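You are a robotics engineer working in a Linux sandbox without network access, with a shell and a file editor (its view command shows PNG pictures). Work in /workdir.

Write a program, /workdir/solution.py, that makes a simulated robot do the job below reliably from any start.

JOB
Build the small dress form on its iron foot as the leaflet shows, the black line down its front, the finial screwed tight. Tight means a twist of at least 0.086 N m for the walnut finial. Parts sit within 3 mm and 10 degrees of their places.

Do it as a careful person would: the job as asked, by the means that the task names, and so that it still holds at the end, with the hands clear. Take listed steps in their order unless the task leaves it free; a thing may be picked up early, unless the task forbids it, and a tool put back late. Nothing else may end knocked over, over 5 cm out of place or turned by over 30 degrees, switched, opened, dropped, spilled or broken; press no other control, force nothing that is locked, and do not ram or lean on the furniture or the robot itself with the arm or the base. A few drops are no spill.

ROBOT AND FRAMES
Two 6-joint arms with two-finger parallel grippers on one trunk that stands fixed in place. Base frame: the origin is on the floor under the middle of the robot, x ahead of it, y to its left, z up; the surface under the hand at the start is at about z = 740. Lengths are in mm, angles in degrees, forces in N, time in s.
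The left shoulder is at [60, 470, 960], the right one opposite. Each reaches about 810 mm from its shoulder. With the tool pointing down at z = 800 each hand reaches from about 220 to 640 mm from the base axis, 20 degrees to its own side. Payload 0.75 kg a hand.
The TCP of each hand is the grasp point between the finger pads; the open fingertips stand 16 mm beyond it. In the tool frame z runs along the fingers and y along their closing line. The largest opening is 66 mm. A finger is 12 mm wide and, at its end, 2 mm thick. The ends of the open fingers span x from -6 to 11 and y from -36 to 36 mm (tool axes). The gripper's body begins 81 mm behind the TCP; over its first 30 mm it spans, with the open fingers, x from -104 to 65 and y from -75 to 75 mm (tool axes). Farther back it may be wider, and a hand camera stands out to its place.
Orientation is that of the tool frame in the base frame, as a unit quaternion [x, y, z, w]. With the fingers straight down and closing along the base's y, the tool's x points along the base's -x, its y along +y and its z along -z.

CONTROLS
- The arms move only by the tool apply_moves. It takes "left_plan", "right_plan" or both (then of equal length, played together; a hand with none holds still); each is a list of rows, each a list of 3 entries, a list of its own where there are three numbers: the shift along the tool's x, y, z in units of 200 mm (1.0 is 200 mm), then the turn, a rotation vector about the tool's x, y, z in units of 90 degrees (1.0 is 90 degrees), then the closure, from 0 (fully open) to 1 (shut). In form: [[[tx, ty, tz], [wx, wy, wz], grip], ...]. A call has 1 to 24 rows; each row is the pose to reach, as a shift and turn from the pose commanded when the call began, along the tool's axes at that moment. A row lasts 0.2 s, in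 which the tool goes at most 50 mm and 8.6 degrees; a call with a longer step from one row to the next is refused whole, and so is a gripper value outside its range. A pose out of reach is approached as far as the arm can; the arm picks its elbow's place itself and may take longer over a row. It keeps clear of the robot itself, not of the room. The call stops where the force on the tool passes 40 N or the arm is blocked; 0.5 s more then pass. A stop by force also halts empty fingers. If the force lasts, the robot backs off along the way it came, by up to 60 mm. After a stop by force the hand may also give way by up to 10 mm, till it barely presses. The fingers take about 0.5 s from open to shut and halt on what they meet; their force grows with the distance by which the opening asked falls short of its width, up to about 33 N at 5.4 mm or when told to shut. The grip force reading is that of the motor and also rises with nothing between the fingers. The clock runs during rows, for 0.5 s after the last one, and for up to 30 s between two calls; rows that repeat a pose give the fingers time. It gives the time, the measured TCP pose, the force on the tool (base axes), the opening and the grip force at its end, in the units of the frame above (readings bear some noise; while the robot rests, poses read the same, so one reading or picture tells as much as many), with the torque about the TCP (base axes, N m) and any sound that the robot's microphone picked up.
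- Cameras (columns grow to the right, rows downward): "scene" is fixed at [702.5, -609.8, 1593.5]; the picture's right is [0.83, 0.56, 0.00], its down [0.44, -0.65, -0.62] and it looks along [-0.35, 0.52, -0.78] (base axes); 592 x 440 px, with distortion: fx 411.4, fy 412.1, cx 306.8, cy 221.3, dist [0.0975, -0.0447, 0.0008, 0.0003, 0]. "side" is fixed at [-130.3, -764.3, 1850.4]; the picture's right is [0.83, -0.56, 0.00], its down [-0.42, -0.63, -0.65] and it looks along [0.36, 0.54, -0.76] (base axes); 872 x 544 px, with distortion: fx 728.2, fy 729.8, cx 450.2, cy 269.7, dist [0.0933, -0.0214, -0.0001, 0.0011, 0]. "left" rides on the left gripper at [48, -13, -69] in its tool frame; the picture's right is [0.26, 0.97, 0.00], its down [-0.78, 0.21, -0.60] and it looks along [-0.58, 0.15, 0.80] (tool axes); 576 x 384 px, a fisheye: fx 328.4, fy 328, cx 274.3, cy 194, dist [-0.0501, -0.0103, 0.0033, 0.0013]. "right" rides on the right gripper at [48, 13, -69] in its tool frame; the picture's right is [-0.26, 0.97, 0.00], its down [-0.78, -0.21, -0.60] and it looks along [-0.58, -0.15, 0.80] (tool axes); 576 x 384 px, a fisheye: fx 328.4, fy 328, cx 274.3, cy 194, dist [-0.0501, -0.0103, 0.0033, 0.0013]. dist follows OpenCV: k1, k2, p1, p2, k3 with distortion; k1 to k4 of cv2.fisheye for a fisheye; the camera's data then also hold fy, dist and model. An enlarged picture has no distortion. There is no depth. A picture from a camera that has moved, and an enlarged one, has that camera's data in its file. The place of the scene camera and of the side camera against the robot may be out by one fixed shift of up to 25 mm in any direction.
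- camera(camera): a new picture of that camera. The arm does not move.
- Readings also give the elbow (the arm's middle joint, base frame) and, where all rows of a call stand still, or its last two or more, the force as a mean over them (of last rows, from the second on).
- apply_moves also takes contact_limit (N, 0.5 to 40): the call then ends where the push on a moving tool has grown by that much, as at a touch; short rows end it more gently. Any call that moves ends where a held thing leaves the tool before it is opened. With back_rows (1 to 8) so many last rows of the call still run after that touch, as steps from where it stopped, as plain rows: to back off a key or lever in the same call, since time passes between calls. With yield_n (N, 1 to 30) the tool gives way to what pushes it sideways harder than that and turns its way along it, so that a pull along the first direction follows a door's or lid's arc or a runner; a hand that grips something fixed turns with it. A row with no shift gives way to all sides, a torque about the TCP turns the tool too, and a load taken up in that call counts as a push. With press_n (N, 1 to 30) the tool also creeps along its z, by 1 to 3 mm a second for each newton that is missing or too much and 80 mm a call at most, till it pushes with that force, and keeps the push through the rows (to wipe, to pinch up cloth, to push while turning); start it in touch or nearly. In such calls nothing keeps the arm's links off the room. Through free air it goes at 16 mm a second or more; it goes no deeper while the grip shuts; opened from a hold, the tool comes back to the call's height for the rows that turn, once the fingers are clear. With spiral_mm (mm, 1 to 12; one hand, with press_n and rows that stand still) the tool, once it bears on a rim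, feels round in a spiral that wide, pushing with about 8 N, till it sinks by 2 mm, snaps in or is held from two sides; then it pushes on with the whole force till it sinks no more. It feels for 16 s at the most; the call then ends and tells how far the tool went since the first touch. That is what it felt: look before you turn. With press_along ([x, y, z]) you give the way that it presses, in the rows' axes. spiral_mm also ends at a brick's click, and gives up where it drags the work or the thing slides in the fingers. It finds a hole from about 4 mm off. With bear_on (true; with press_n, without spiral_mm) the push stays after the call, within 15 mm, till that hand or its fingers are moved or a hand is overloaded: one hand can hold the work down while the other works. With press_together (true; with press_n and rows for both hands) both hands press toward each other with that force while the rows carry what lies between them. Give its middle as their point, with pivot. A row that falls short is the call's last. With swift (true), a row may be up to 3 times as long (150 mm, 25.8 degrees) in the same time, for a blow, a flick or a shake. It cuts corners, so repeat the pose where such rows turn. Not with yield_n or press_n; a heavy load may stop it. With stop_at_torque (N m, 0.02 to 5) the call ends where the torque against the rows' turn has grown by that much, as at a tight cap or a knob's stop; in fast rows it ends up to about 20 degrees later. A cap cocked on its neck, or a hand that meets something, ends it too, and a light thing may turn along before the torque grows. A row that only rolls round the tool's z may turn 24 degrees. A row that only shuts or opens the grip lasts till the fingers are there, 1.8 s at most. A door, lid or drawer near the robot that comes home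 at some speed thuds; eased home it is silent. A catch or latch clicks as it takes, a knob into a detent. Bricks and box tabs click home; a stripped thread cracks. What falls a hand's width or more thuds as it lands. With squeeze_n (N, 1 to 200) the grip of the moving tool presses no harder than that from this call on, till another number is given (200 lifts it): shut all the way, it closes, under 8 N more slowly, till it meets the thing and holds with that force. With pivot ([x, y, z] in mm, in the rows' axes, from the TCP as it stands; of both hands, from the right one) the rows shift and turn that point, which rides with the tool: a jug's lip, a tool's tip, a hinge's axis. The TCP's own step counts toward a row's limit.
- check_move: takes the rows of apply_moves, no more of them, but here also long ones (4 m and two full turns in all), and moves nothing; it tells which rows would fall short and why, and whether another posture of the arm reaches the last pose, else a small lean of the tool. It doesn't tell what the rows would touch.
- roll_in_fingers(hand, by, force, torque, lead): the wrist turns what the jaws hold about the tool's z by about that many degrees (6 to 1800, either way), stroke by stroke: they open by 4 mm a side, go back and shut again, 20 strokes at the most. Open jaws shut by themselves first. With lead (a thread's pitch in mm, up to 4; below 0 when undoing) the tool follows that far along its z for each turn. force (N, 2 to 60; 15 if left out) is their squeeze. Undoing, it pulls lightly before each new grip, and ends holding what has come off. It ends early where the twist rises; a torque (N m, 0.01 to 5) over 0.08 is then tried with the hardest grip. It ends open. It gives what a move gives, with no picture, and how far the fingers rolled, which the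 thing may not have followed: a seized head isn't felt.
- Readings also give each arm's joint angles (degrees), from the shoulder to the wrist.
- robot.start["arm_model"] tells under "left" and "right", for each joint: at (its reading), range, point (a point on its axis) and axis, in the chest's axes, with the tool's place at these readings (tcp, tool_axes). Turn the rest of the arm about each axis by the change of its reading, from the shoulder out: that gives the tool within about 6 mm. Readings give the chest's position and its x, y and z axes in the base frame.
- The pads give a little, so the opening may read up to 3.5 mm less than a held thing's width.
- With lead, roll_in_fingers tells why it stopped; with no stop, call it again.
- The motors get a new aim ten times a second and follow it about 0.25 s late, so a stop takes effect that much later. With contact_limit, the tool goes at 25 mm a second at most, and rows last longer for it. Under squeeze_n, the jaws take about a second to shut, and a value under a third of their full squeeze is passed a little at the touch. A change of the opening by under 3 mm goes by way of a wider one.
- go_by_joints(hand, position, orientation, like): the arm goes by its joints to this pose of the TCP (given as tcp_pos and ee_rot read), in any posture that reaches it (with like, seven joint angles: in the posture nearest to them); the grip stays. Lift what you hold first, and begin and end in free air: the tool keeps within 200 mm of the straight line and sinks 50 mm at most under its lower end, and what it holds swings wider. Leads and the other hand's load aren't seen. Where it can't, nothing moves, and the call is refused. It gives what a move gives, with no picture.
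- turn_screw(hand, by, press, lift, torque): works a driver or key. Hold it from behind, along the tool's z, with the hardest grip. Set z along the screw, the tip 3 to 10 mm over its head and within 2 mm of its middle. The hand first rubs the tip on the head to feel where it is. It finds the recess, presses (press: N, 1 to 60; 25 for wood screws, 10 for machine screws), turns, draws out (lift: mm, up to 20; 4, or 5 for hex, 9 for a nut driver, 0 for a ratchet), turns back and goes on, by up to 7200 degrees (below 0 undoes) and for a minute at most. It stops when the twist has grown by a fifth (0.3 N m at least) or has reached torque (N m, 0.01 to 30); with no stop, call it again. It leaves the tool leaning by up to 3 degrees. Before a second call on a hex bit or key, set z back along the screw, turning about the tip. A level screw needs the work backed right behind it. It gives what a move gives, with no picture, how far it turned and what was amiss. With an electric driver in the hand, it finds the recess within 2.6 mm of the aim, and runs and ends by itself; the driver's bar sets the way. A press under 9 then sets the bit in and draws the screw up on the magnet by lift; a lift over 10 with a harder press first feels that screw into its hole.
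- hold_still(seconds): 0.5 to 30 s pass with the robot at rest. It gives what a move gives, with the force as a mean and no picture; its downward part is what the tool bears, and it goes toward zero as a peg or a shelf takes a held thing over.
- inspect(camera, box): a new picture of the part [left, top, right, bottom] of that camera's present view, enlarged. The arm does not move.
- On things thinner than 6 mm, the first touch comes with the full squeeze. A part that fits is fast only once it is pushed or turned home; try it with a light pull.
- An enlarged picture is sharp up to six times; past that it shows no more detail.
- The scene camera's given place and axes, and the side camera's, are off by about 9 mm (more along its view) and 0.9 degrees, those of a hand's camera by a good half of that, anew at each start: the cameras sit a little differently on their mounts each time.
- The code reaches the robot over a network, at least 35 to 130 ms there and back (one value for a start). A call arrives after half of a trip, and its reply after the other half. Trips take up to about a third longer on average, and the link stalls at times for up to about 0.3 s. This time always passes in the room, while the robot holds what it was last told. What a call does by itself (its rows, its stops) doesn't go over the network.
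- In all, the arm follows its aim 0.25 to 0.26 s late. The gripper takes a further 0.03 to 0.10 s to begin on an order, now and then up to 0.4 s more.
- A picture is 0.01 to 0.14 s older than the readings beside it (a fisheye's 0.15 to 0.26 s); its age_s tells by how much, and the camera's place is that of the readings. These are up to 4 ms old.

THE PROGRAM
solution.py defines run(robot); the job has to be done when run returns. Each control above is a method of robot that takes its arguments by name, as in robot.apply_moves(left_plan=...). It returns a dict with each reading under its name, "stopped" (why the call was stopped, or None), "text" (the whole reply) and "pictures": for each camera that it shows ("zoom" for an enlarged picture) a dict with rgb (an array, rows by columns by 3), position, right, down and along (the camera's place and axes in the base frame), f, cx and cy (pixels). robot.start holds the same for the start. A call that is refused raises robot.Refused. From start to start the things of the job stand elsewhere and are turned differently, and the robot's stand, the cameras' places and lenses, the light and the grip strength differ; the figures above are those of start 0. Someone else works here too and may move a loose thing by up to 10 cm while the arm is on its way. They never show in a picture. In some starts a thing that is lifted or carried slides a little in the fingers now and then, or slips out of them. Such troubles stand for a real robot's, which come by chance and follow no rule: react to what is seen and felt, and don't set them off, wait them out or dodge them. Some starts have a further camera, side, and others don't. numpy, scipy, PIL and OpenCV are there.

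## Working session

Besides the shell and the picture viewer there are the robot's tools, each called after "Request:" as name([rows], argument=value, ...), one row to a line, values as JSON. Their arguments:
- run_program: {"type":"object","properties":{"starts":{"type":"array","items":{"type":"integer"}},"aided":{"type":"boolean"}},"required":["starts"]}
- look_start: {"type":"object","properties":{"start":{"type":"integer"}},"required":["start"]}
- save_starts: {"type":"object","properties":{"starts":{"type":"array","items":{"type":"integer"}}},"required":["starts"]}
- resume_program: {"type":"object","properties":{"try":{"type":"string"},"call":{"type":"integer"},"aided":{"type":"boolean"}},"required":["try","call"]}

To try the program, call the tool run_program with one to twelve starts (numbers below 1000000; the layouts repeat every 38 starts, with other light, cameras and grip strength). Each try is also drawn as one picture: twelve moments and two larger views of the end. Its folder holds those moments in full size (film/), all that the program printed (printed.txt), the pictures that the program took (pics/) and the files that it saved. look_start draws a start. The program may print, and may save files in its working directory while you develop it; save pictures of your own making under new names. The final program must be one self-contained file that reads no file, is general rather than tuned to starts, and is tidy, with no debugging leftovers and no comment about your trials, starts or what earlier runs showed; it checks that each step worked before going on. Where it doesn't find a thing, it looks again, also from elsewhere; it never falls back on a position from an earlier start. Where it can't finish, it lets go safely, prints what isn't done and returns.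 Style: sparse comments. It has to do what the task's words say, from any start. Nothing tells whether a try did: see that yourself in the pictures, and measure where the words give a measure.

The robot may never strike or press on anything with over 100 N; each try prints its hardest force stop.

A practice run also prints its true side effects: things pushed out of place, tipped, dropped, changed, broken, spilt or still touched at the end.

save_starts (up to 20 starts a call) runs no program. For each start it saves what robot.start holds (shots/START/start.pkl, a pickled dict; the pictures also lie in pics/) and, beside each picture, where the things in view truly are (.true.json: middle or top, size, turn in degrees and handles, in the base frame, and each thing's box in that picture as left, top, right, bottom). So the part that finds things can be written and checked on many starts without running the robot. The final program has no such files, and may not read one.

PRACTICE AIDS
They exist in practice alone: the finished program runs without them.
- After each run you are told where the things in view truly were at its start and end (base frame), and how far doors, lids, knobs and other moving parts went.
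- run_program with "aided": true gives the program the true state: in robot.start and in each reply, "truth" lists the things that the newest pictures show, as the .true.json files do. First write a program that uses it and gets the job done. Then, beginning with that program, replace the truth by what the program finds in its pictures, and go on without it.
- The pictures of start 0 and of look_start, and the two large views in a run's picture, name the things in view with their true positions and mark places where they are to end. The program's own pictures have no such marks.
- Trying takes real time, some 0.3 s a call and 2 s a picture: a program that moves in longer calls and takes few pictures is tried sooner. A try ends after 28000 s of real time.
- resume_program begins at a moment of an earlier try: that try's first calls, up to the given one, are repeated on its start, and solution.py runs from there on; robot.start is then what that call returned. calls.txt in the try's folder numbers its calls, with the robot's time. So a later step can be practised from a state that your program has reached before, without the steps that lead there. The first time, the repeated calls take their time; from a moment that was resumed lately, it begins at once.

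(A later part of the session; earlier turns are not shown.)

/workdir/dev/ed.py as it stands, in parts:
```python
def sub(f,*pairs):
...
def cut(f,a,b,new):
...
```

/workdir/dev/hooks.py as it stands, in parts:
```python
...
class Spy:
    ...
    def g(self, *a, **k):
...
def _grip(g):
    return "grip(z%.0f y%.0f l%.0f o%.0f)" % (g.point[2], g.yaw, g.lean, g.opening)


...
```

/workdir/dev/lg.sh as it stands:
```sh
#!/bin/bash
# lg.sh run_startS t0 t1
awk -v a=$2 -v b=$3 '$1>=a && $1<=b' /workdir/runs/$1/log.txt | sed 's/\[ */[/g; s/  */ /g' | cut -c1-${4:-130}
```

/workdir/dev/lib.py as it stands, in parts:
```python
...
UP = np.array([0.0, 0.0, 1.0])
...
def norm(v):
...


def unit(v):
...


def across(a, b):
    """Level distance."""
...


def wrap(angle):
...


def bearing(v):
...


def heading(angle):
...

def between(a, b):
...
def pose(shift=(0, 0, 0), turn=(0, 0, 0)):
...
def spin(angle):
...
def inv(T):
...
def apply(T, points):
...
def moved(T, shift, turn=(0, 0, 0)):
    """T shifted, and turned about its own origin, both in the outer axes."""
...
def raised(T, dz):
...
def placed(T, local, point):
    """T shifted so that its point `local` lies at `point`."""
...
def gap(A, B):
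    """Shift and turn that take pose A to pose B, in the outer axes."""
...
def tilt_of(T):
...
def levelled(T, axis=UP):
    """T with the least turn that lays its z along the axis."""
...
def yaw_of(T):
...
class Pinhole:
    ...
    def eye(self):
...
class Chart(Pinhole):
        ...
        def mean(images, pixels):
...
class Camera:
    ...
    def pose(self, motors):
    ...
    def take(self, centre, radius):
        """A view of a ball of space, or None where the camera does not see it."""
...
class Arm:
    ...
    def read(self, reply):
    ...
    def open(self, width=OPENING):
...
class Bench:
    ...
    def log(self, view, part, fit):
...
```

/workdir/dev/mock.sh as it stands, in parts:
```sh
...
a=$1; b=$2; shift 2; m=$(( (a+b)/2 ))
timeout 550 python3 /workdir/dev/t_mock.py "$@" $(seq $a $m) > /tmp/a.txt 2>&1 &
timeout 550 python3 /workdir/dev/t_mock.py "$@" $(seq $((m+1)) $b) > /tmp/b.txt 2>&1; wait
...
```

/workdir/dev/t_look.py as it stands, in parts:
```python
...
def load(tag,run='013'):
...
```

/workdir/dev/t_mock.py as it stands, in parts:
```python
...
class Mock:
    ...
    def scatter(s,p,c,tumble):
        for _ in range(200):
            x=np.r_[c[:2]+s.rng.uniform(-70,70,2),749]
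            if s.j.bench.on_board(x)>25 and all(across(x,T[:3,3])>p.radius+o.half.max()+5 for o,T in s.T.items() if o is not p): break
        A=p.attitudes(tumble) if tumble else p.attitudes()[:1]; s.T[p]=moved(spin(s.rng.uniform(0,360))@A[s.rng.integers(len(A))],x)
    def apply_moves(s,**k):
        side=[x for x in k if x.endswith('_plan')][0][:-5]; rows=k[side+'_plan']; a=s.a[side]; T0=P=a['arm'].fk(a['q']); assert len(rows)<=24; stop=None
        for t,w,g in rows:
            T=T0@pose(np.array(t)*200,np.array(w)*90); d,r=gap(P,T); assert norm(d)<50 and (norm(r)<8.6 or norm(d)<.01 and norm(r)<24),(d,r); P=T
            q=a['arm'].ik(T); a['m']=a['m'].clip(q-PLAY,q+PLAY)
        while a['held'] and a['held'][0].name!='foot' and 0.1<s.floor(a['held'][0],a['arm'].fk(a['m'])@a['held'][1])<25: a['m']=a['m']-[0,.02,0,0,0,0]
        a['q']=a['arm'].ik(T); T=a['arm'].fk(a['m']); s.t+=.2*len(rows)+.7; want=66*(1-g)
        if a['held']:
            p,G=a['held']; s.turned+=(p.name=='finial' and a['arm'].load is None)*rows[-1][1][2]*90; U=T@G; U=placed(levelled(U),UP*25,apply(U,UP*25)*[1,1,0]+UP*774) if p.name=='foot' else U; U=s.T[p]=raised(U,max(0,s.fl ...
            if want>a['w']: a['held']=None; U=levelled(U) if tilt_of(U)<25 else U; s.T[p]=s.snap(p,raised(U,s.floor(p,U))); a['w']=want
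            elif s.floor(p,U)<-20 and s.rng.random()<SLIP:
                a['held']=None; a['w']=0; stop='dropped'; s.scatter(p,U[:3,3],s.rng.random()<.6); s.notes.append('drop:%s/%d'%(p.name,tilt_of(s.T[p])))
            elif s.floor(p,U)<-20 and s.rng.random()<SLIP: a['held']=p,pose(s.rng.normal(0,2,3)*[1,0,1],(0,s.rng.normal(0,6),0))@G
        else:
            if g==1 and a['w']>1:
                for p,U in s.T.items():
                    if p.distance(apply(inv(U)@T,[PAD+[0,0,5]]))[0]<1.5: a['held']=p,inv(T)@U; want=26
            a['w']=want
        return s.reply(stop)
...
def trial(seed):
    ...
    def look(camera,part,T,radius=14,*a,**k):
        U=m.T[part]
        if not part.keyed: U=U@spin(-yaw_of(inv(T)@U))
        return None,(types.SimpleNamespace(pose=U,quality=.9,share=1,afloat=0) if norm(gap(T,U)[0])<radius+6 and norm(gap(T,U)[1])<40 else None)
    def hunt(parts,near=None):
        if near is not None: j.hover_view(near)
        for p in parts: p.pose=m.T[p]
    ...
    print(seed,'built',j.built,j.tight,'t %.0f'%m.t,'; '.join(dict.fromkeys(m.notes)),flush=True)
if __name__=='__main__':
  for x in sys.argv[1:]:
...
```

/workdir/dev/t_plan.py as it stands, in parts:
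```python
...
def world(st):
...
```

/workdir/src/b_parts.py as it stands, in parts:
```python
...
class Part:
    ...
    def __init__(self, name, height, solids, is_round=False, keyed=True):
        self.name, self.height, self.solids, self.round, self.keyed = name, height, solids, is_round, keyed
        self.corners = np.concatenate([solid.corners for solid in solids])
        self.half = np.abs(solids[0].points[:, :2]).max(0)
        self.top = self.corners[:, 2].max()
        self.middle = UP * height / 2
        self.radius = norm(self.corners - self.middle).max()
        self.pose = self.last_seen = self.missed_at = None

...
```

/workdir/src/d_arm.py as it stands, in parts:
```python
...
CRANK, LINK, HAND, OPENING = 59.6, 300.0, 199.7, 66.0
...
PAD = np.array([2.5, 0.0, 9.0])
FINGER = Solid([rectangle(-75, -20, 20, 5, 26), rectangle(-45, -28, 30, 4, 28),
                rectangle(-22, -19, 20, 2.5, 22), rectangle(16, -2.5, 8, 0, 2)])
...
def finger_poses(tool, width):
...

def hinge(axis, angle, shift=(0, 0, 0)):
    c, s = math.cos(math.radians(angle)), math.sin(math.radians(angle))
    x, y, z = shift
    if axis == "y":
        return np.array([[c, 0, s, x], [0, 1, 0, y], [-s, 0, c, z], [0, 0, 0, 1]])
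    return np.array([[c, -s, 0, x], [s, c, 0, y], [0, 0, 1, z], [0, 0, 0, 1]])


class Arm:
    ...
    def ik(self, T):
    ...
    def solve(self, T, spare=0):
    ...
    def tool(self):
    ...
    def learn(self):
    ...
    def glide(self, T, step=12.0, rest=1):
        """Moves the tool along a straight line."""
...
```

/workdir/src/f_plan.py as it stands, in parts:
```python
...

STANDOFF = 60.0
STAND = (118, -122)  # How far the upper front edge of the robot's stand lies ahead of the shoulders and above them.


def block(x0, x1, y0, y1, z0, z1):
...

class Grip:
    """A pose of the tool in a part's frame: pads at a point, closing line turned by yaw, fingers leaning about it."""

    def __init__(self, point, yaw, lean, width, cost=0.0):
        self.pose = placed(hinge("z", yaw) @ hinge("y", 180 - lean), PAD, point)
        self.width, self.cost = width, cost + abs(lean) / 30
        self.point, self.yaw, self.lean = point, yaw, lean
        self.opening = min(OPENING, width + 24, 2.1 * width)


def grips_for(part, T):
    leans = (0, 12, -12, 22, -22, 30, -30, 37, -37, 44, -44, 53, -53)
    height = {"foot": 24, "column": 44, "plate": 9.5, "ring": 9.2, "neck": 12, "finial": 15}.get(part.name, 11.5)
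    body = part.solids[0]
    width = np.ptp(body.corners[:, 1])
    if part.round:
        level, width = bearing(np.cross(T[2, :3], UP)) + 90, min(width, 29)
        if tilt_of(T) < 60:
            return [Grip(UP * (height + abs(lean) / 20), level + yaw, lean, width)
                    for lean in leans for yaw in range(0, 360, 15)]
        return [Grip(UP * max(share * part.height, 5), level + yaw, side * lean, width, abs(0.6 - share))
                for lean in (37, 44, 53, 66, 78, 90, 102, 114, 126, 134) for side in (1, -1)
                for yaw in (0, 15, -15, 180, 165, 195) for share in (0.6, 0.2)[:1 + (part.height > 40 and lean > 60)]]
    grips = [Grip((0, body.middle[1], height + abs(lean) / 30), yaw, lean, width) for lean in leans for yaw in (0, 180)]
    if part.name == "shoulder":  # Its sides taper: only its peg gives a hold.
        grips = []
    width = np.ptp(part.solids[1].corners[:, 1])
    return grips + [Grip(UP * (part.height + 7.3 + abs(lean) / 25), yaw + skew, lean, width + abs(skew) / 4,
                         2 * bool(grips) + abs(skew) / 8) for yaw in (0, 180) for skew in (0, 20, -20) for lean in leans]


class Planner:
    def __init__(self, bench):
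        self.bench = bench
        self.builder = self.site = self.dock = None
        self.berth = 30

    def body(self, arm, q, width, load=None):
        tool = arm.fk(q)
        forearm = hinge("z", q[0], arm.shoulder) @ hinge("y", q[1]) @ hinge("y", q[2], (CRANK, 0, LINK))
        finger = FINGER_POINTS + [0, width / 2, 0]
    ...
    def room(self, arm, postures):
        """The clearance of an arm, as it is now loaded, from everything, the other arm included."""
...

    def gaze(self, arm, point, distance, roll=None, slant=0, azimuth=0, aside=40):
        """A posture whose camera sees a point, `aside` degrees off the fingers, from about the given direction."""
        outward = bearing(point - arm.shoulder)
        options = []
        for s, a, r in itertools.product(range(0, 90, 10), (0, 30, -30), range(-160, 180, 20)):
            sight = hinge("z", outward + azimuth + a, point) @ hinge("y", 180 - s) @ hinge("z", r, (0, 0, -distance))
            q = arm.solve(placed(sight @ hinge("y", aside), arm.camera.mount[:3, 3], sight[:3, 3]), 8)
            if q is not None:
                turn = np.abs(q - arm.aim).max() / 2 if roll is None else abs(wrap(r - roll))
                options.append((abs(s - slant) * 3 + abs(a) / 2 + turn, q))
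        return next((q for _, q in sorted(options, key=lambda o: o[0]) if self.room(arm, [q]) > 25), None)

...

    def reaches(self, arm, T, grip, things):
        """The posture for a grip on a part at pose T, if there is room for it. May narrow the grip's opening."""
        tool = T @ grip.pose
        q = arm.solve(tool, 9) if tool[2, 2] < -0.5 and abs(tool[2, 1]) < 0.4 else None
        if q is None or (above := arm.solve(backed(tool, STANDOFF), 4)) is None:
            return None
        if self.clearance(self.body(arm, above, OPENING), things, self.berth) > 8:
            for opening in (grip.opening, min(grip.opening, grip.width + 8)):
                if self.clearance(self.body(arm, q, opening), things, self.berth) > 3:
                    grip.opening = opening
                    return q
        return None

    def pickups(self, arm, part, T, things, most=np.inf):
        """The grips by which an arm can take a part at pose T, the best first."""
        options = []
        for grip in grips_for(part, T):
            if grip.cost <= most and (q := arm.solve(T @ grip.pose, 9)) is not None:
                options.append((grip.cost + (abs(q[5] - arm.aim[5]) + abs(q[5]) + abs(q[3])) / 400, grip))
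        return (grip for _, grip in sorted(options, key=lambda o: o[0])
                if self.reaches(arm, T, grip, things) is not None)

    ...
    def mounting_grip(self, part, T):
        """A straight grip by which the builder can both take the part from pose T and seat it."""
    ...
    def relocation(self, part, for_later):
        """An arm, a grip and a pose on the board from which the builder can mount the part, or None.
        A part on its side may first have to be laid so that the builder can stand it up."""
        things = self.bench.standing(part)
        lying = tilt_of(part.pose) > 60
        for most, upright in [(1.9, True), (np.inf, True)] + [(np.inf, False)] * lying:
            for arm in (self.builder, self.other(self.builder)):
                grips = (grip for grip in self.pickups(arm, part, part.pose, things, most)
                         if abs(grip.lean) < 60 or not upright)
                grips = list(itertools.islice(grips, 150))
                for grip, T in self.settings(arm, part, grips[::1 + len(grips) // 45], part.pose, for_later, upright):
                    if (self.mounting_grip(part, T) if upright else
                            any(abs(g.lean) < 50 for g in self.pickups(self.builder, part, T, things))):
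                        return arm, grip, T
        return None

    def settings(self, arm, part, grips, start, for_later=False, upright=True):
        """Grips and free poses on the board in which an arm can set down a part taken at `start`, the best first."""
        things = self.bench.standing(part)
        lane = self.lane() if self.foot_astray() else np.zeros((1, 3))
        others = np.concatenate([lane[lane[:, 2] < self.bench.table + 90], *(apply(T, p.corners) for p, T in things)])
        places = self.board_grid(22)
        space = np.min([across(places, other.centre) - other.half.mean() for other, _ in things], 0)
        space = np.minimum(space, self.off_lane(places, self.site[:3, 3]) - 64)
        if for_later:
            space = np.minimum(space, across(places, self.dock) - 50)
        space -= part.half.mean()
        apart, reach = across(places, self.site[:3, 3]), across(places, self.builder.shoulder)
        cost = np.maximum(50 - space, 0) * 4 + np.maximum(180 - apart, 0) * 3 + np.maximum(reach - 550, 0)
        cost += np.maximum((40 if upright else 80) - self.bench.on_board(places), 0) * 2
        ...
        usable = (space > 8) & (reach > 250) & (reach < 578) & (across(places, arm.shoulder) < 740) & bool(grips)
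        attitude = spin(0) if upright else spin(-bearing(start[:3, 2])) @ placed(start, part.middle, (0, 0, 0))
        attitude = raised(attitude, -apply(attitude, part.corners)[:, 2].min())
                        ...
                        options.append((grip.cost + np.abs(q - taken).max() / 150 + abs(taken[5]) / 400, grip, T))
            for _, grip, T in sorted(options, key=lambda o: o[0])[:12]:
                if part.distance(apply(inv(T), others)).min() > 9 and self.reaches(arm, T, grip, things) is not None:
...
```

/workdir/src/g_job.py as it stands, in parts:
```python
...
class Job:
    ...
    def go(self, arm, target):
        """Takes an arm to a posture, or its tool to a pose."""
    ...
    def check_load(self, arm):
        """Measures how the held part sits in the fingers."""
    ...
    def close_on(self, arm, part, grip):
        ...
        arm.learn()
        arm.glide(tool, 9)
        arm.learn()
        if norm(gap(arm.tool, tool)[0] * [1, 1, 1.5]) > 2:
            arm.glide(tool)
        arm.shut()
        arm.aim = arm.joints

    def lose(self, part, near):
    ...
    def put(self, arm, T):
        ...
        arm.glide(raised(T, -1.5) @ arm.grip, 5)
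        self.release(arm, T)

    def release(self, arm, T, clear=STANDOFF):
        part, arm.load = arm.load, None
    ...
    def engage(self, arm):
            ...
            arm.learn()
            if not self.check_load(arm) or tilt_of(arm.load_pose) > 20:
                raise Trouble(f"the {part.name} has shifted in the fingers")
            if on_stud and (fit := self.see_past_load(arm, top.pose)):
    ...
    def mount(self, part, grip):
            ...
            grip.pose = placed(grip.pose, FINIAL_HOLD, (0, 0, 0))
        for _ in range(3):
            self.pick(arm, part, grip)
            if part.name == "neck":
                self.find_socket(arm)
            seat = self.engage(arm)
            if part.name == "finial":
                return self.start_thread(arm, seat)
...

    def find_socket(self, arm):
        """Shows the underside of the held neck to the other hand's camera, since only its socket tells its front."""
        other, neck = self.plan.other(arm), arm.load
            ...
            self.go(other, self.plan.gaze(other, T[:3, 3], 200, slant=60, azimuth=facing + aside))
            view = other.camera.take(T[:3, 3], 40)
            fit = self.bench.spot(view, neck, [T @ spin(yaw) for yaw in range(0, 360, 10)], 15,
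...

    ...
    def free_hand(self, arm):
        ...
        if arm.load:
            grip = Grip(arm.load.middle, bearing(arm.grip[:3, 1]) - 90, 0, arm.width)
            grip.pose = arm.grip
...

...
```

```bash
cd /workdir; cat > dev/stats.sh <<'E'
#!/bin/bash
# stats.sh RUN
for d in /workdir/runs/$1_start*; do f=$d/log.txt; echo "$(basename $d) $(grep -h ' tips' $f | awk '{printf "%s ",$4}') cen$(grep centred $f | head -1 | sed 's/.*centred//; s/  */ /g') stir:$(awk '/== TAKE/{p=$5} /lower [0-9.-]+ [35] /{printf " %s",p}' $f) | none:$(grep 'look.*NONE' $f | awk '{printf " %s",$6}')"; done
E
chmod +x dev/stats.sh; dev/stats.sh 018; cat runs/018_start*/log.txt | awk '/ afloat /{n[$4]++; s[$4]+=$5; q[$4]+=$5*$5} END{for(k in n) printf "%s %.1f±%.1f; ",k,s[k]/n[k],sqrt(q[k]/n[k]-(s[k]/n[k])^2)}'; echo; dev/lg.sh 018_start1 490 530; dev/lg.sh 018_start18 565 600;  dev/lg.sh 018_start40 205 262 | grep -v lower
```

```text
018_start1 96.5 96.1  cen [-0.6 -0.1 -0. ] stir: column bust | none:
018_start10 96.6 97.0  cen [ 0.1 -0.7 0. ] stir: | none:
018_start12 95.8 95.9  cen [-0.4 0.2 0. ] stir: column | none:
018_start15 95.6 95.7  cen [-0.2 -0.3 0. ] stir: | none:
018_start16 96.2 97.5  cen [-0.3 0.5 -0. ] stir: column | none:
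018_start18 96.0 96.2  cen [-0.1 -0.6 -0. ] stir: belly | none:
018_start19 95.2 96.4  cen [-0.3 -0.4 0. ] stir: | none:
018_start3 96.7 95.4  cen [-0.2 -0.6 -0. ] stir: | none: waist
018_start4 97.1 94.2  cen [-0.3 -0.3 -0. ] stir: rib rib rib rib rib rib rib rib rib rib rib rib | none:
018_start40 96.0 96.8  cen [-0.2 0.2 -0. ] stir: column | none: plate hem
018_start5 97.3 95.5  cen [-0.3 0. 0. ] stir: hem | none:
018_start9 94.2 96.0  cen [-0.4 -0.4 -0. ] stir: rib | none: bust
column 1.2±1.0; finial -1.4±0.9; waist 0.8±0.9; hem 0.4±1.4; bust 0.3±1.1; plate 0.3±1.0; foot 0.8±1.5; ring 0.5±1.3; rib 0.3±1.0; belly 0.2±1.1; hip 0.6±1.2; neck 0.5±1.3; shoulder 0.4±1.4; 
 502.2 c328 look 54 left neck q0.98 s0.87 [-0.2 0.3 -3.3] [-0.5 -45.3 0.1]
 502.2 c328 socket None
 505.9 c329 TROUBLE a pose is out of the right arm's reach
 507.5 c330 put [318.4 44.4 748.7]
 512.7 c332 look 55 right neck q0.92 s0.74 [0.4 -0.2 0.3] [-0.1 0. 0.7]
 522.7 c339 look 56 right shoulder q0.83 s0.83 [-0.3 0.3 -0.4] [-0.2 -0.1 -0. ]
 522.7 c339 centred [0. 0. 0.]
 522.7 c339 == TAKE neck right grip(z12 y300 l0 o51) [318.4 44.4 748.7]
 526.6 c341 look 57 right neck q0.91 s1.00 [1.3 1. 1.4] [0. -0.1 0.2]
 526.6 c341 afloat neck 1.6
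 566.4 c382 closed w 25.0 [0.3 1.8 -2.3] [0.2 0.2 0.1]
 577.0 c387 look 62 right neck q0.96 s0.84 [2.4 3. -0.8] [2.2 -139.5 -0.5]
 577.0 c387 socket None
 579.7 c388 TROUBLE a pose is out of the left arm's reach
 581.2 c389 put [346.7 68. 750.4]
 587.4 c392 look 63 left neck q0.89 s0.77 [0.1 0. 0.7] [-0.6 0.4 -0.3]
 598.5 c399 look 64 left shoulder q0.92 s0.87 [-0.4 0.7 -0.3] [0.6 -0.5 0.1]
 598.5 c399 centred [0. 0. 0.]
 598.5 c399 == TAKE neck left grip(z12 y135 l0 o51) [346.7 68. 750.4]
 208.4 c130 look 19 right plate q0.89 s1.00 [0.4 0.2 -0.6] [0.3 0. 0.1]
 208.4 c130 SEATED plate [0.4 0.2 -0.6] [0.3 0. 0.1]
 208.4 c130 == TAKE hem right grip(z12 y180 l0 o66) [533.2 -187.2 748.1]
 210.8 c132 look 20 right hem NONE
 210.8 c132 TROUBLE the hem is not where it was
 214.2 c134 hunted [('hem', (array([469.1, -209. , 748.3]), 0))]
 216.4 c136 look 21 right plate q0.83 s1.00 [-0.1 -0.2 -0.4] [0.4 0.2 -0.1]
 216.4 c136 centred [0. 0. 0.]
 216.4 c136 == TAKE belly right grip(z12 y180 l0 o66) [445.8 -305.7 748.4]
 219.7 c138 look 22 right belly q0.89 s1.00 [0.9 -1.1 0.1] [-0. 0. 0.]
 219.7 c138 afloat belly 0.4
 224.9 c142 closed w 48.8 [-0.4 0.7 -0.3] [0.1 -0.1 0.1]
 225.8 c143 put [446.7 -326.1 748.4]
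 227.1 c145 look 23 right belly q0.94 s0.98 [-0.1 0.8 0.4] [0.3 0.4 -0.2]
 237.4 c152 look 24 right hem q0.96 s0.90 [1.2 -0.1 0.8] [0.2 -0.1 0.1]
 237.4 c152 examine None
 237.4 c152 TROUBLE no arm can bring the hem within reach
 239.9 c154 look 25 right plate q0.84 s1.00 [0.3 0.6 0. ] [0.3 0. 0. ]
 239.9 c154 centred [0. 0. 0.]
 239.9 c154 == TAKE hem right grip(z32 y180 l-22 o29) [470.3 -209.1 748.6]
 243.5 c156 look 26 right hem q0.94 s1.00 [-0.7 -0. -0.6] [-0. -0.1 0.1]
 243.5 c156 afloat hem -0.1
 248.2 c160 closed w 12.9 [-0.6 0.4 1.3] [0. 0.1 0.2]
 249.2 c161 put [545.1 -239.9 748.4]
 251.8 c163 look 27 right hem q0.81 s0.42 [-0.9 0.9 1.2] [0.4 -0.1 -0.3]
 258.1 c168 == TAKE hem right grip(z12 y180 l0 o66) [545.1 -239.9 748.4]
 259.9 c170 look 28 right hem q0.90 s1.00 [1.7 -0.4 0.2] [0. 0.1 -0.2]
 259.9 c170 afloat hem 0.5
```

```bash
cd /workdir; cat > /tmp/g.py <<'E'
import re,glob,numpy as np,collections
np.set_printoptions(precision=1,suppress=True,linewidth=200)
D=collections.defaultdict(list)
num=lambda s:[float(x) for x in re.findall(r'-?\d+\.\d*',s)]
for f in sorted(glob.glob('/workdir/runs/018_start*/log.txt')):
    L=open(f).read().splitlines()
    for i,l in enumerate(L):
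        if '== TAKE' in l: name=l.split()[4]; g=l.split()[6]
        if 'closed w' in l:
            c=num(l.split('closed w')[1])
            k=[x for x in L[i+1:i+3] if ' look ' in x and name in x and 'NONE' not in x]
            if k and c[0]>3:
                v=num(k[0].split(' s')[-1])[1:]
                D[name].append([c[0],c[3],np.hypot(v[0],v[1]),v[2],np.hypot(v[3],v[4])])
for k,v in D.items():
    v=np.array(v); print(k,len(v),'w,dz,shift,rise,tilt mean',v.mean(0),'min',v.min(0),'max',v.max(0))
E
python3 /tmp/g.py
```

```text
foot 11 w,dz,shift,rise,tilt mean [26.5  0.1  6.3  0.1  0.3] min [26.4 -0.8  3.5 -1.   0. ] max [26.6  1.2 11.1  1.5  0.4]
column 19 w,dz,shift,rise,tilt mean [25.7 -0.9  0.5  0.6  0.5] min [25.4 -4.7  0.1 -0.2  0. ] max [26.1  0.8  1.9  1.6  3. ]
plate 19 w,dz,shift,rise,tilt mean [51.8 -0.3  0.5  0.4  0.7] min [51.5 -2.5  0.1 -0.8  0. ] max [52.   3.5  1.8  2.5  3.4]
hem 19 w,dz,shift,rise,tilt mean [51.8 -0.6  0.5 -0.2  0.6] min [12.9 -3.1  0.1 -9.1  0.2] max [54.2  1.3  1.5  1.6  1.8]
hip 20 w,dz,shift,rise,tilt mean [54.2 -0.5  0.6  0.3  0.4] min [53.8 -1.9  0.1 -0.6  0.1] max [54.4  2.3  2.5  1.3  0.9]
belly 22 w,dz,shift,rise,tilt mean [44.  -0.4  0.9  0.4  0.4] min [12.8 -2.4  0.  -0.7  0. ] max [50.   1.4  4.4  2.3  0.9]
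waist 21 w,dz,shift,rise,tilt mean [40.  -0.4  0.7  0.3  1.2] min [12.7 -2.4  0.2 -4.6  0.2] max [41.6  0.8  2.5  1.9  3.8]
rib 20 w,dz,shift,rise,tilt mean [44.3 -1.1  1.3  0.7  1.7] min [12.8 -4.2  0.1 -0.6  0.1] max [48.4  0.3  3.3  5.1  7.4]
bust 19 w,dz,shift,rise,tilt mean [52.4 -0.7  0.6  0.1  0.6] min [13.  -2.4  0.1 -2.5  0. ] max [54.7  0.6  1.5  1.9  2.7]
shoulder 20 w,dz,shift,rise,tilt mean [9.8 0.2 0.6 0.1 0.4] min [ 9.7 -1.3  0.  -0.9  0.1] max [9.9 2.4 2.5 1.1 0.6]
neck 17 w,dz,shift,rise,tilt mean [24.7 -0.8  1.5 -0.4 52.7] min [24.1 -3.   0.1 -3.6  0.1] max [ 25.2   2.    5.1   3.3 170.1]
ring 14 w,dz,shift,rise,tilt mean [27.6 -0.7  0.7  0.4  0.3] min [26.9 -2.3  0.  -0.7  0. ] max [27.9  1.   2.9  1.4  0.6]
finial 4 w,dz,shift,rise,tilt mean [24.4 -0.8  1.1  0.2  0. ] min [24.2 -1.7  0.1 -0.8  0. ] max [24.6  0.2  2.2  1.6  0. ]
```

```bash
cd /workdir; python3 -c "
import pickle; s=pickle.load(open('shots/1/start.pkl','rb')); print(s['arm_model']['right']['range'])"; cat dev/ed.py; cat >> dev/t_plan.py <<'E'
E
python3 - <<'E'
import re
s=open('/workdir/dev/t_mock.py').read()
s=s.replace("if __name__=='__main__':","""    if not j.tight: draw(j,m,seed)
def draw(j,m,seed):
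    im=np.full((560,1000,3),255,np.uint8); y0=j.bench.board.pose[1,3]; px=lambda P:np.c_[500-(P[:,1]-y0),760-P[:,0]].astype(np.int32)
    for p in (j.bench.board,j.bench.leaflet): cv2.polylines(im,[cv2.convexHull(px(apply(p.pose,p.corners)))],True,(0,150,0),2)
    for a in j.arms: cv2.circle(im,tuple(px(a.shoulder[None])[0].tolist()),580,(255,0,0) if a is j.plan.builder else (200,200,200),2)
    for k,p in enumerate(j.kit):
        c=(0,0,255) if k==j.built else (0,0,0); cv2.polylines(im,[cv2.convexHull(px(apply(m.T[p],p.corners)))],True,c,2)
        if k>=j.built: cv2.putText(im,p.name[:4],tuple(px(m.T[p][None,:3,3])[0].tolist()),0,.8,c,2)
    cv2.imwrite('/tmp/mock_%d.png'%seed,im)
if __name__=='__main__':""")
open('/workdir/dev/t_mock.py','w').write(s)
E
(python3 dev/t_mock.py -r 48; SLIP=0.01 python3 dev/t_mock.py -r 52 ) & SLIP=0.01 python3 dev/t_mock.py -r 59 73 79; wait; python3 dev/mont.py 3 500 280 /tmp/mock_{48,52,59,73,79}.png
```

```text
[[-175.0, 175.0], [-104.0, 70.0], [0.0, 0.0], [2.0, 178.0], [-175.0, 175.0], [-105.0, 126.0], [-175.0, 175.0]]
def sub(f,*pairs):
    s=open(f).read()
    for a,b in pairs:
        assert s.count(a)==1,(f,a,s.count(a)); s=s.replace(a,b)
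    open(f,'w').write(s)
def cut(f,a,b,new):
    s=open(f).read(); i=s.index(a); j=s.index(b,i) if b else len(s); open(f,'w').write(s[:i]+new+s[j:])
48 built 11 False t 801 no arm can bring the ring within reach
59 built 4 False t 454 drop:column/91; the plate is not where it was; drop:hip/0; no arm can bring the hip within reach
73 built 8 False t 542 drop:bust/0; no arm can bring the bust within reach
79 built 5 False t 417 drop:ring/91; the plate is not where it was; drop:belly/0; no arm can bring the belly within reach
52 built 11 False t 1554 the ring is not where it was; drop:ring/91
```

View /tmp/m.png

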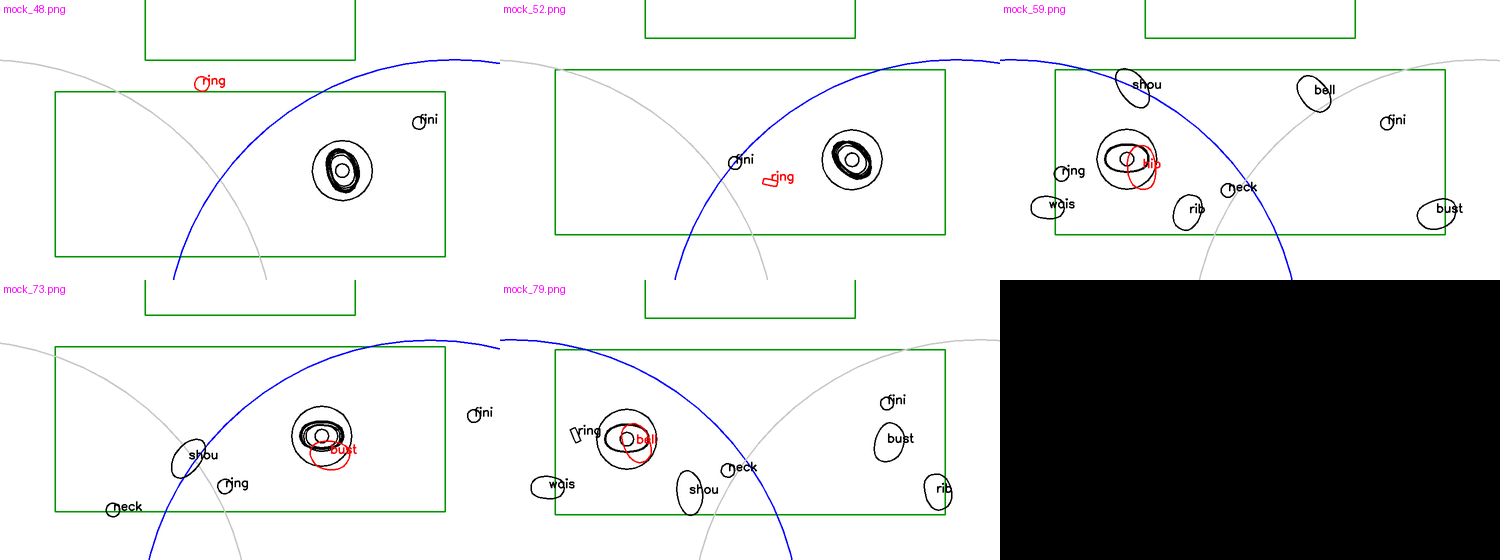

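```bash
cd /workdir; sed -n 1,181p src/a_geom.py | grep -v '^$' | head -140; cat dev/x4.py | head -20
```

```text
"""Builds the dress form: one arm stacks the parts and screws the finial on, the other fetches for it."""
import contextlib
import itertools
import math
import cv2
import numpy as np
from scipy.optimize import linear_sum_assignment
from scipy.spatial import ConvexHull
cv2.setNumThreads(1)
UP = np.array([0.0, 0.0, 1.0])
# ---------------------------------------------------------------- poses (mm, degrees)
def norm(v):
    return np.sqrt(np.einsum("...i,...i", v, v))
def unit(v):
    return v / (norm(v)[..., None] + 1e-12)
def across(a, b):
    """Level distance."""
    return norm((a - b)[..., :2])
def wrap(angle):
    return (angle + 180) % 360 - 180
def bearing(v):
    return math.degrees(math.atan2(v[1], v[0]))
def heading(angle):
    return np.array([math.cos(math.radians(angle)), math.sin(math.radians(angle)), 0.0])
def between(a, b):
    return math.degrees(math.acos(np.clip(unit(a) @ unit(b), -1, 1)))
def pose(shift=(0, 0, 0), turn=(0, 0, 0)):
    T = np.eye(4)
    T[:3, :3] = cv2.Rodrigues(np.radians(np.asarray(turn, float)))[0]
    T[:3, 3] = shift
    return T
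def spin(angle):
    return pose(turn=(0, 0, angle))
def turn_of(T):
    R = T[:3, :3]
    s = np.array([R[2, 1] - R[1, 2], R[0, 2] - R[2, 0], R[1, 0] - R[0, 1]]) / 2
    c = (np.trace(R) - 1) / 2
    if c < -0.99:
        return np.degrees(cv2.Rodrigues(np.ascontiguousarray(R))[0].ravel())
    return unit(s) * math.degrees(math.atan2(norm(s), c))
def inv(T):
    U = np.eye(4)
    U[:3, :3] = T[:3, :3].T
    U[:3, 3] = -U[:3, :3] @ T[:3, 3]
    return U
def apply(T, points):
    return np.asarray(points, float) @ T[:3, :3].T + T[:3, 3]
def moved(T, shift, turn=(0, 0, 0)):
    """T shifted, and turned about its own origin, both in the outer axes."""
    U = pose(turn=turn) @ T
    U[:3, 3] = T[:3, 3] + shift
    return U
def raised(T, dz):
    return moved(T, UP * dz)
def placed(T, local, point):
    """T shifted so that its point `local` lies at `point`."""
    return moved(T, np.asarray(point, float) - apply(T, local))
def gap(A, B):
    """Shift and turn that take pose A to pose B, in the outer axes."""
    return B[:3, 3] - A[:3, 3], turn_of(B[:3, :3] @ A[:3, :3].T)
def tilt_of(T):
    return between(T[:3, 2], UP)
def levelled(T, axis=UP):
    """T with the least turn that lays its z along the axis."""
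    return moved(T, 0, unit(np.cross(T[:3, 2], axis)) * between(T[:3, 2], axis))
def yaw_of(T):
    return bearing(levelled(T)[:3, 0])
# ---------------------------------------------------------------- shapes
class Solid:
    """A body lofted through rings of points, or, from a single ring, a flat mark."""
    def __init__(self, rings, paint=None, crease=28):
        rings = np.asarray(rings, float)
        self.paint = paint
        m, n = rings.shape[:2]
        self.points = rings.reshape(-1, 3)
        at = np.arange(m * n).reshape(m, n)
        nxt = np.roll(rings, -1, 1)
        caps = np.repeat(unit(np.cross(rings, nxt).sum(1))[:, None], n, 1)
        walls = unit(np.cross(nxt[1:] - rings[:-1], rings[1:] - nxt[:-1]))
        first = -caps[:1] if m > 1 else caps
        self.ends = np.stack([np.r_[at, at[:-1]], np.r_[np.roll(at, -1, 1), at[1:]]], -1).reshape(-1, 2)
        self.normals = np.stack([np.r_[first, walls, walls].reshape(-1, 3),
                                 np.r_[walls, caps[-1:], np.roll(walls, 1, 1)].reshape(-1, 3)])
        self.sharp = (self.normals[0] * self.normals[1]).sum(1) < math.cos(math.radians(crease))
        self.flat = m == 1
        self._planes = None
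        self.corners = rings[:, ::max(1, n // 24)].reshape(-1, 3)
        self.middle = (self.corners.min(0) + self.corners.max(0)) / 2
        self.radius = norm(self.corners - self.middle).max()
        some = np.linspace(0, len(self.corners) - 1, min(len(self.corners), 17)).astype(int)
        self.probes = self.middle + 0.6 * (self.corners[some] - self.middle)
    def edges_from(self, eye):
        facing = (self.normals * unit(eye - self.points[self.ends[:, 0]])).sum(2)
        if self.flat:
            return self.ends[facing[0] > 0.2]
        front = facing > 0
        return self.ends[(front[0] != front[1]) | (self.sharp & front[0])]
    def hides(self, eye, points, grow):
        rays, middle = points - eye, self.middle - eye
        near = middle @ middle - (unit(rays) @ middle) ** 2 < (self.radius + grow) ** 2
        if self.flat or not near.any():
            return near & False
        if self._planes is None:
            self._planes = np.unique(ConvexHull(self.corners).equations.round(3), axis=0).astype(np.float32)
        normal, offset = self._planes[:, :3], self._planes[:, 3] - np.float32(grow)
        rate = rays[near].astype(np.float32) @ normal.T + np.float32(1e-9)
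        t = -(normal @ eye.astype(np.float32) + offset) / rate
        near[near] = np.where(rate < 0, t, 0).max(1, initial=0) < np.where(rate > 0, t, 1).min(1, initial=1)
        return near
class Wire(Solid):
    """An open line that shows from every side."""
    def edges_from(self, eye):
        return self.ends[:-1]
def oval(z, a, front=None, back=None, power=2.0, n=48):
    t = np.arange(n) * 2 * np.pi / n
    r = (np.abs(np.cos(t)) ** power + np.abs(np.sin(t)) ** power) ** (-1 / power)
    return np.c_[a * r * np.cos(t), np.where(t > np.pi, front or a, back or a) * r * np.sin(t), np.full(n, float(z))]
def rectangle(z, x0, x1, y0, y1):
    return np.array([[x0, y0, z], [x1, y0, z], [x1, y1, z], [x0, y1, z]], float)
def trapezoid(z, back, front, depth, inset=0.0):
    slope = (back - front) / depth / 2
    side = inset * math.hypot(1, slope)
    b, f, d = back / 2 - side - slope * inset, front / 2 - side + slope * inset, depth / 2 - inset
    return np.array([[-f, -d, z], [f, -d, z], [b, d, z], [-b, d, z]])


def _main(robot):
    job = Job(robot)
    arm = job.arms[1]
    arm.reset(PARK)
    arm.grip = placed(pose(turn=(0, 180, 0)), FINIAL_HOLD, (0, 0, 0))
    rng = np.random.default_rng(1)
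    base = pose((350, -190, 1024), (0, 0, 44))
    arm.travel([arm.ik(raised(base, 34) @ arm.grip)])
    rec = []

    def err(T):
        return job.nudge(arm, T, 10)[3:5] * 3.88

    for k in range(80):
        mode = k % 4
        T = moved(base, np.r_[rng.uniform(-15, 15, 2), 0])
        arm.glide(raised(T, 34) @ arm.grip, 20, 0); arm.learn()
        arm.glide(raised(T, 22) @ arm.grip, 7); arm.learn()
```

```bash
cd /workdir; cp -r src /tmp/src_018; cat > /tmp/e.py <<'E'
import sys; sys.path.insert(0,'/workdir/dev')
from ed import *
P,J,B,A='/workdir/src/f_plan.py','/workdir/src/g_job.py','/workdir/src/b_parts.py','/workdir/src/d_arm.py'
cut(P,'class Grip:','class Planner:','''class Grip:
    """A pose of the tool in a part's frame: pads at a point, closing line turned by yaw, fingers leaning about it."""

    def __init__(self, point, yaw, lean, width, cost=0.0, frame=np.eye(4)):
        self.pose = placed(frame @ hinge("z", yaw) @ hinge("y", 180 - lean), PAD, point)
        self.point, self.lean, self.width, self.cost = point, lean, width, cost + abs(lean) / 30
        self.opening = min(OPENING, width + 24, 2.1 * width)

    @property
    def slant(self):
        return between(self.pose[:3, 2], -UP)


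def grips_for(part, T):
    """The grips worth trying on a part that rests as in pose T."""
    body, tilt, upward = part.solids[0], tilt_of(T), bearing(T[2, :3])
    height, width = PAD_HEIGHTS.get(part.name, 12), np.ptp(body.corners[:, 1])
    if part.slab and 50 < tilt < 130:
        point = part.middle + heading(upward) * (max(part.solids[1].corners @ heading(upward)) + 9)
        return [Grip(point, yaw, lean, part.height, 2, hinge("z", upward) @ hinge("y", 90))
                for lean in LEANS for yaw in (90, -90)]
    if part.round and tilt < 60:
        return [Grip(UP * (height + abs(lean) / 20), upward + yaw, lean, width)
                for lean in LEANS for yaw in range(0, 360, 15)]
    if part.round:
        return [Grip(UP * share * part.height, upward + yaw, side * lean, width, abs(0.6 - share))
                for lean in (37, 44, 53, 66, 78, 90, 102, 114, 126, 134) for side in (1, -1)
                for yaw in (0, 15, -15, 180, 165, 195) for share in (0.6, 0.2)[:1 + (part.height > 40 and lean > 60)]]
    if tilt > 90:
        return [Grip(body.middle, yaw, wrap(180 + lean), width) for lean in LEANS for yaw in (0, 180)]
    if part.name == "shoulder":  # Its sides taper: only its peg gives a hold.
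        return peg_grips(part, 0)
    return peg_grips(part, 2) + [Grip((0, body.middle[1], height + abs(lean) / 30), yaw, lean, width)
                                 for lean in LEANS for yaw in (0, 180)]


def peg_grips(part, cost):
    """Across the peg's flats, a little askew, or from corner to corner."""
    a, b, c, d = part.solids[1].points[:4]
    holds = [(UP * part.height, skew, d[1] - a[1] + abs(skew) / 4, abs(skew) / 8) for skew in (0, 20, -20)]
    holds += [((p + q) / 2, bearing(q - p) + 90, norm(q - p), 3) for p, q in ((c, d), (a, c), (b, d))]
    return [Grip(point + UP * (7.3 + abs(lean) / 25), yaw + turn, lean, width, cost + worse)
            for point, yaw, width, worse in holds for turn in (0, 180) for lean in LEANS]


def set_down_attitudes(part, grip, start, upright):
    """How to hold a part as it is let go: as it lay at the start, upright, or leaning so that it falls upright."""
    if not upright:
        poses = [placed(start, part.middle, (0, 0, 0))]
    elif grip.slant < 60:
        poses = [spin(0)]
    else:
        poses = [pose(turn=unit(np.cross(UP, grip.pose[:3, 2])) * (grip.slant - lean)) for lean in (58, 50)]
    points = np.r_[part.corners, finger_ends(grip.pose, grip.width)]
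    return [raised(T, -apply(T, points)[:, 2].min()) for T in poses]


''')
sub(P,('STANDOFF = 60.0\n','''STANDOFF = 60.0
LEANS = (0, 12, -12, 22, -22, 30, -30, 37, -37, 44, -44, 53, -53)
PAD_HEIGHTS = {"column": 44, "plate": 9.5, "hem": 14, "waist": 15, "rib": 18, "ring": 9.2, "finial": 15}
'''),
('if tool[2, 2] < -0.5 and abs(tool[2, 1]) < 0.4 else','if tool[2, 2] < -0.5 else'),
('''                options.append((grip.cost + (abs(q[5] - arm.aim[5]) + abs(q[5]) + abs(q[3])) / 400, grip))
''','''                askew = abs(T[2, :3] @ grip.pose[:3, 1])
                options.append((grip.cost + askew + (abs(q[5] - arm.aim[5]) + abs(q[5]) + abs(q[3])) / 400, grip))
'''),
('self.berth) > 3:','self.berth) > 2.9:'),
('''        lying = tilt_of(part.pose) > 60
''','''        lying, steepest = tilt_of(part.pose) > 60, 130 if part.slab else 60
'''),
('if abs(grip.lean) < 60 or not upright)','if grip.slant < steepest or not upright)'),
('''                    if (self.mounting_grip(part, T) if upright else
                            any(abs(g.lean) < 50 for g in self.pickups(self.builder, part, T, things))):''',
'''                    if (self.mounting_grip(part, self.stood(T)) if upright else
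                            any(g.slant < steepest for g in self.pickups(self.builder, part, T, things))):'''),
('''    def settings(self''','''    def stood(self, T):
        return raised(levelled(T), self.bench.board.pose[2, 3] - T[2, 3])

    def settings(self'''))
cut(P,'        attitude = spin(0) if upright','            for _, grip, T in sorted(options','''        holds = [(grip, arm.ik(start @ grip.pose), spin(-bearing((A @ grip.pose)[:3, :3] @ [0.05, 0, 1])) @ A)
                 for grip in grips for A in set_down_attitudes(part, grip, start, upright)]
        for place in places[usable][np.argsort(cost[usable])][:80]:
            options = []
            for (grip, taken, attitude), yaw in itertools.product(holds, range(0, 360, 30)):
                T = hinge("z", bearing(place - arm.shoulder) + yaw, place) @ attitude
                if (q := arm.solve(T @ grip.pose, 9)) is not None:
                    options.append((grip.cost + np.abs(q - taken).max() / 150 + abs(taken[5]) / 400, grip, T))
''')
cut(P,'    def gaze(','    def reaches(','''    def gaze(self, arm, point, distance, roll=None, slants=range(0, 90, 10), aside=40):
        """A posture whose camera sees a point `aside` degrees off the fingers, at one of the slants from plumb."""
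        outward = bearing(point - arm.shoulder)
        options = []
        for s, a, r in itertools.product(slants, range(-90, 91, 30), range(-160, 180, 20)):
            sight = hinge("z", outward + a, point) @ hinge("y", 180 - s) @ hinge("z", r, (0, 0, -distance))
            q = arm.solve(placed(sight @ hinge("y", aside), arm.camera.mount[:3, 3], sight[:3, 3]), 8)
            if q is not None:
                turn = np.abs(q - arm.aim).max() / 2 if roll is None else abs(wrap(r - roll))
                options.append((abs(s - slants[0]) * 3 + abs(a) / 2 + turn, q))
        return next((q for _, q in sorted(options, key=lambda o: o[0]) if self.room(arm, [q]) > 25), None)

    def display(self, arm):
        """A posture that holds the load upright over the board, beside the form and toward the other arm."""
        for aside, ahead, height in itertools.product((150, 120, 190), (0, -40, -80), (230, 330)):
            point = self.site[:3, 3] + [ahead, -math.copysign(aside, arm.shoulder[1]), height]
            T = placed(spin(bearing(point - arm.shoulder) - arm.aim[0]) @ levelled(arm.tool, -UP), PAD, point)
            if (q := arm.solve(T, 5)) is not None and self.room(arm, [q]) > 25:
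                return q
        return None

''')
sub(A,('''def hinge(axis''','''def finger_ends(tool, width):
    return np.concatenate([apply(T, FINGER.points[-4:]) for T in finger_poses(tool, width)])


def hinge(axis'''))
sub(B,('''        self.top = self.corners[:, 2].max()
''','''        self.top, self.slab = self.corners[:, 2].max(), height < 1.2 * self.half.min()
'''))
cut(J,'''        """Shows the underside of the held neck''','            view = other.camera.take(T[:3, 3], 40)','''        """Has the other hand look at the held neck from below, since only its socket tells its front."""
        other, neck = self.plan.other(arm), arm.load
        self.go(arm, self.plan.display(arm))
        T = arm.load_pose
        for distance in (190, 150, 215):
            self.go(other, self.plan.gaze(other, T[:3, 3], distance, slants=range(140, 110, -6)))
''')
sub(J,('''        arm.glide(tool, 9)
        arm.learn()
        if norm(gap(arm.tool, tool)[0] * [1, 1, 1.5]) > 2:
            arm.glide(tool)
''','''        for _ in range(3):
            arm.glide(tool, 9)
            arm.learn()
            if norm(gap(arm.tool, tool)[0] * [1, 1, 1.5]) < 2.2:
                break
'''),
('''        self.release(arm, T)

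''','''        part = arm.load
        self.release(arm, T)
        if part.slab and tilt_of(T) > 10:
            self.lose(part, part.centre)

'''),
('''            if not self.check_load(arm) or tilt_of(arm.load_pose) > 20:
''','''            if not self.check_load(arm) or tilt_of(arm.load_pose) > 20 \\
                    or finger_ends(arm.grip, arm.width)[:, 2].min() < -1.5:
'''),
('Grip(arm.load.middle, bearing(arm.grip[:3, 1]) - 90, 0, arm.width)','Grip(arm.load.middle, 0, 0, arm.width)'))
sub('/workdir/dev/hooks.py',('(g.point[2], g.yaw, g.lean','(g.point[2], bearing(g.pose[:3, 1]) - 90, g.lean'))
sub('/workdir/dev/t_mock.py',('for _ in range(200):\n            x=np.r_[c[:2]+s.rng.uniform(-70,70,2),749]','for n in range(2000):\n            x=np.r_[c[:2]+s.rng.uniform(-1,1,2)*(70+n/5),749]'),
("U=levelled(U) if tilt_of(U)<25 else U;","U=levelled(U) if tilt_of(U)<(74 if p.slab else 25) else moved(U,0,unit(np.cross(UP,U[:3,2]))*(90-tilt_of(U))*(tilt_of(U)<85));"),
("if not part.keyed: U=U@spin(-yaw_of(inv(T)@U))","if not part.keyed: U=U@spin(-yaw_of(inv(T)@U))\n        m.T[part]=U\n        for a in m.a.values():\n            if a['held'] and a['held'][0] is part and not part.keyed and part.name!='finial': a['held']=part,inv(a['arm'].tool)@U"))
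E
python3 /tmp/e.py; python3 dev/build.py dev/hooks.py; dev/mock.sh 0 19 | head -30
```

```text
0 built 13 True t 639 
1 built 13 True t 670 
2 built 13 True t 723 
3 built 13 True t 703 
4 built 13 True t 709 
5 built 13 True t 757 
6 built 13 True t 665 
7 built 13 True t 754 
8 built 13 True t 710 
9 built 13 True t 722 
10 built 10 False t 969 a pose is out of the right arm's reach
11 built 13 True t 718 
12 built 13 True t 731 
13 built 13 True t 668 
14 built 13 True t 674 
15 built 13 True t 703 
16 built 13 True t 715 
17 built 13 True t 729 
18 built 13 True t 734 
19 built 13 True t 720 
```

```bash
cd /workdir; cat > /tmp/g.py <<'E'
import sys; sys.path.insert(0,'/workdir/dev')
from t_plan import *
j=world(5); pl=j.plan; L,Rr=j.arms
for p in j.kit[:11]: p.pose=None
for h in (170,230,290,350):
  out=[]
  for y in (-60,0,60,120,180,240,300):
    pt=np.array([440,y,749+h]); L.motors=L.aim=L.ik(pose(pt+UP*20,(0,180,0)))
    q=pl.gaze(Rr,pt,190,slants=range(140,110,-6))
    if q is None: out.append('%d:-'%across(pt,Rr.shoulder)); continue
    e=Rr.camera.pose(q)[:3,3]; out.append('%d:%d'%(across(pt,Rr.shoulder),between(e-pt,UP)))
    if y==60: qq=q
  print(h,out,qq.round())
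E
python3 /tmp/g.py
```

```text
170 ['558:127', '604:127', '652:127', '701:127', '752:121', '805:121', '858:-'] [  32.   57.   82.  109.   74. -127.]
230 ['558:139', '604:139', '652:139', '701:139', '752:139', '805:133', '858:121'] [  43.   53.   96.  144.   81. -136.]
290 ['558:139', '604:139', '652:139', '701:139', '752:139', '805:139', '858:127'] [ 40.  59.  78. 131.  95. -95.]
350 ['558:139', '604:139', '652:139', '701:139', '752:139', '805:139', '858:133'] [  68.   46.   88. -131.   93.   92.]
```

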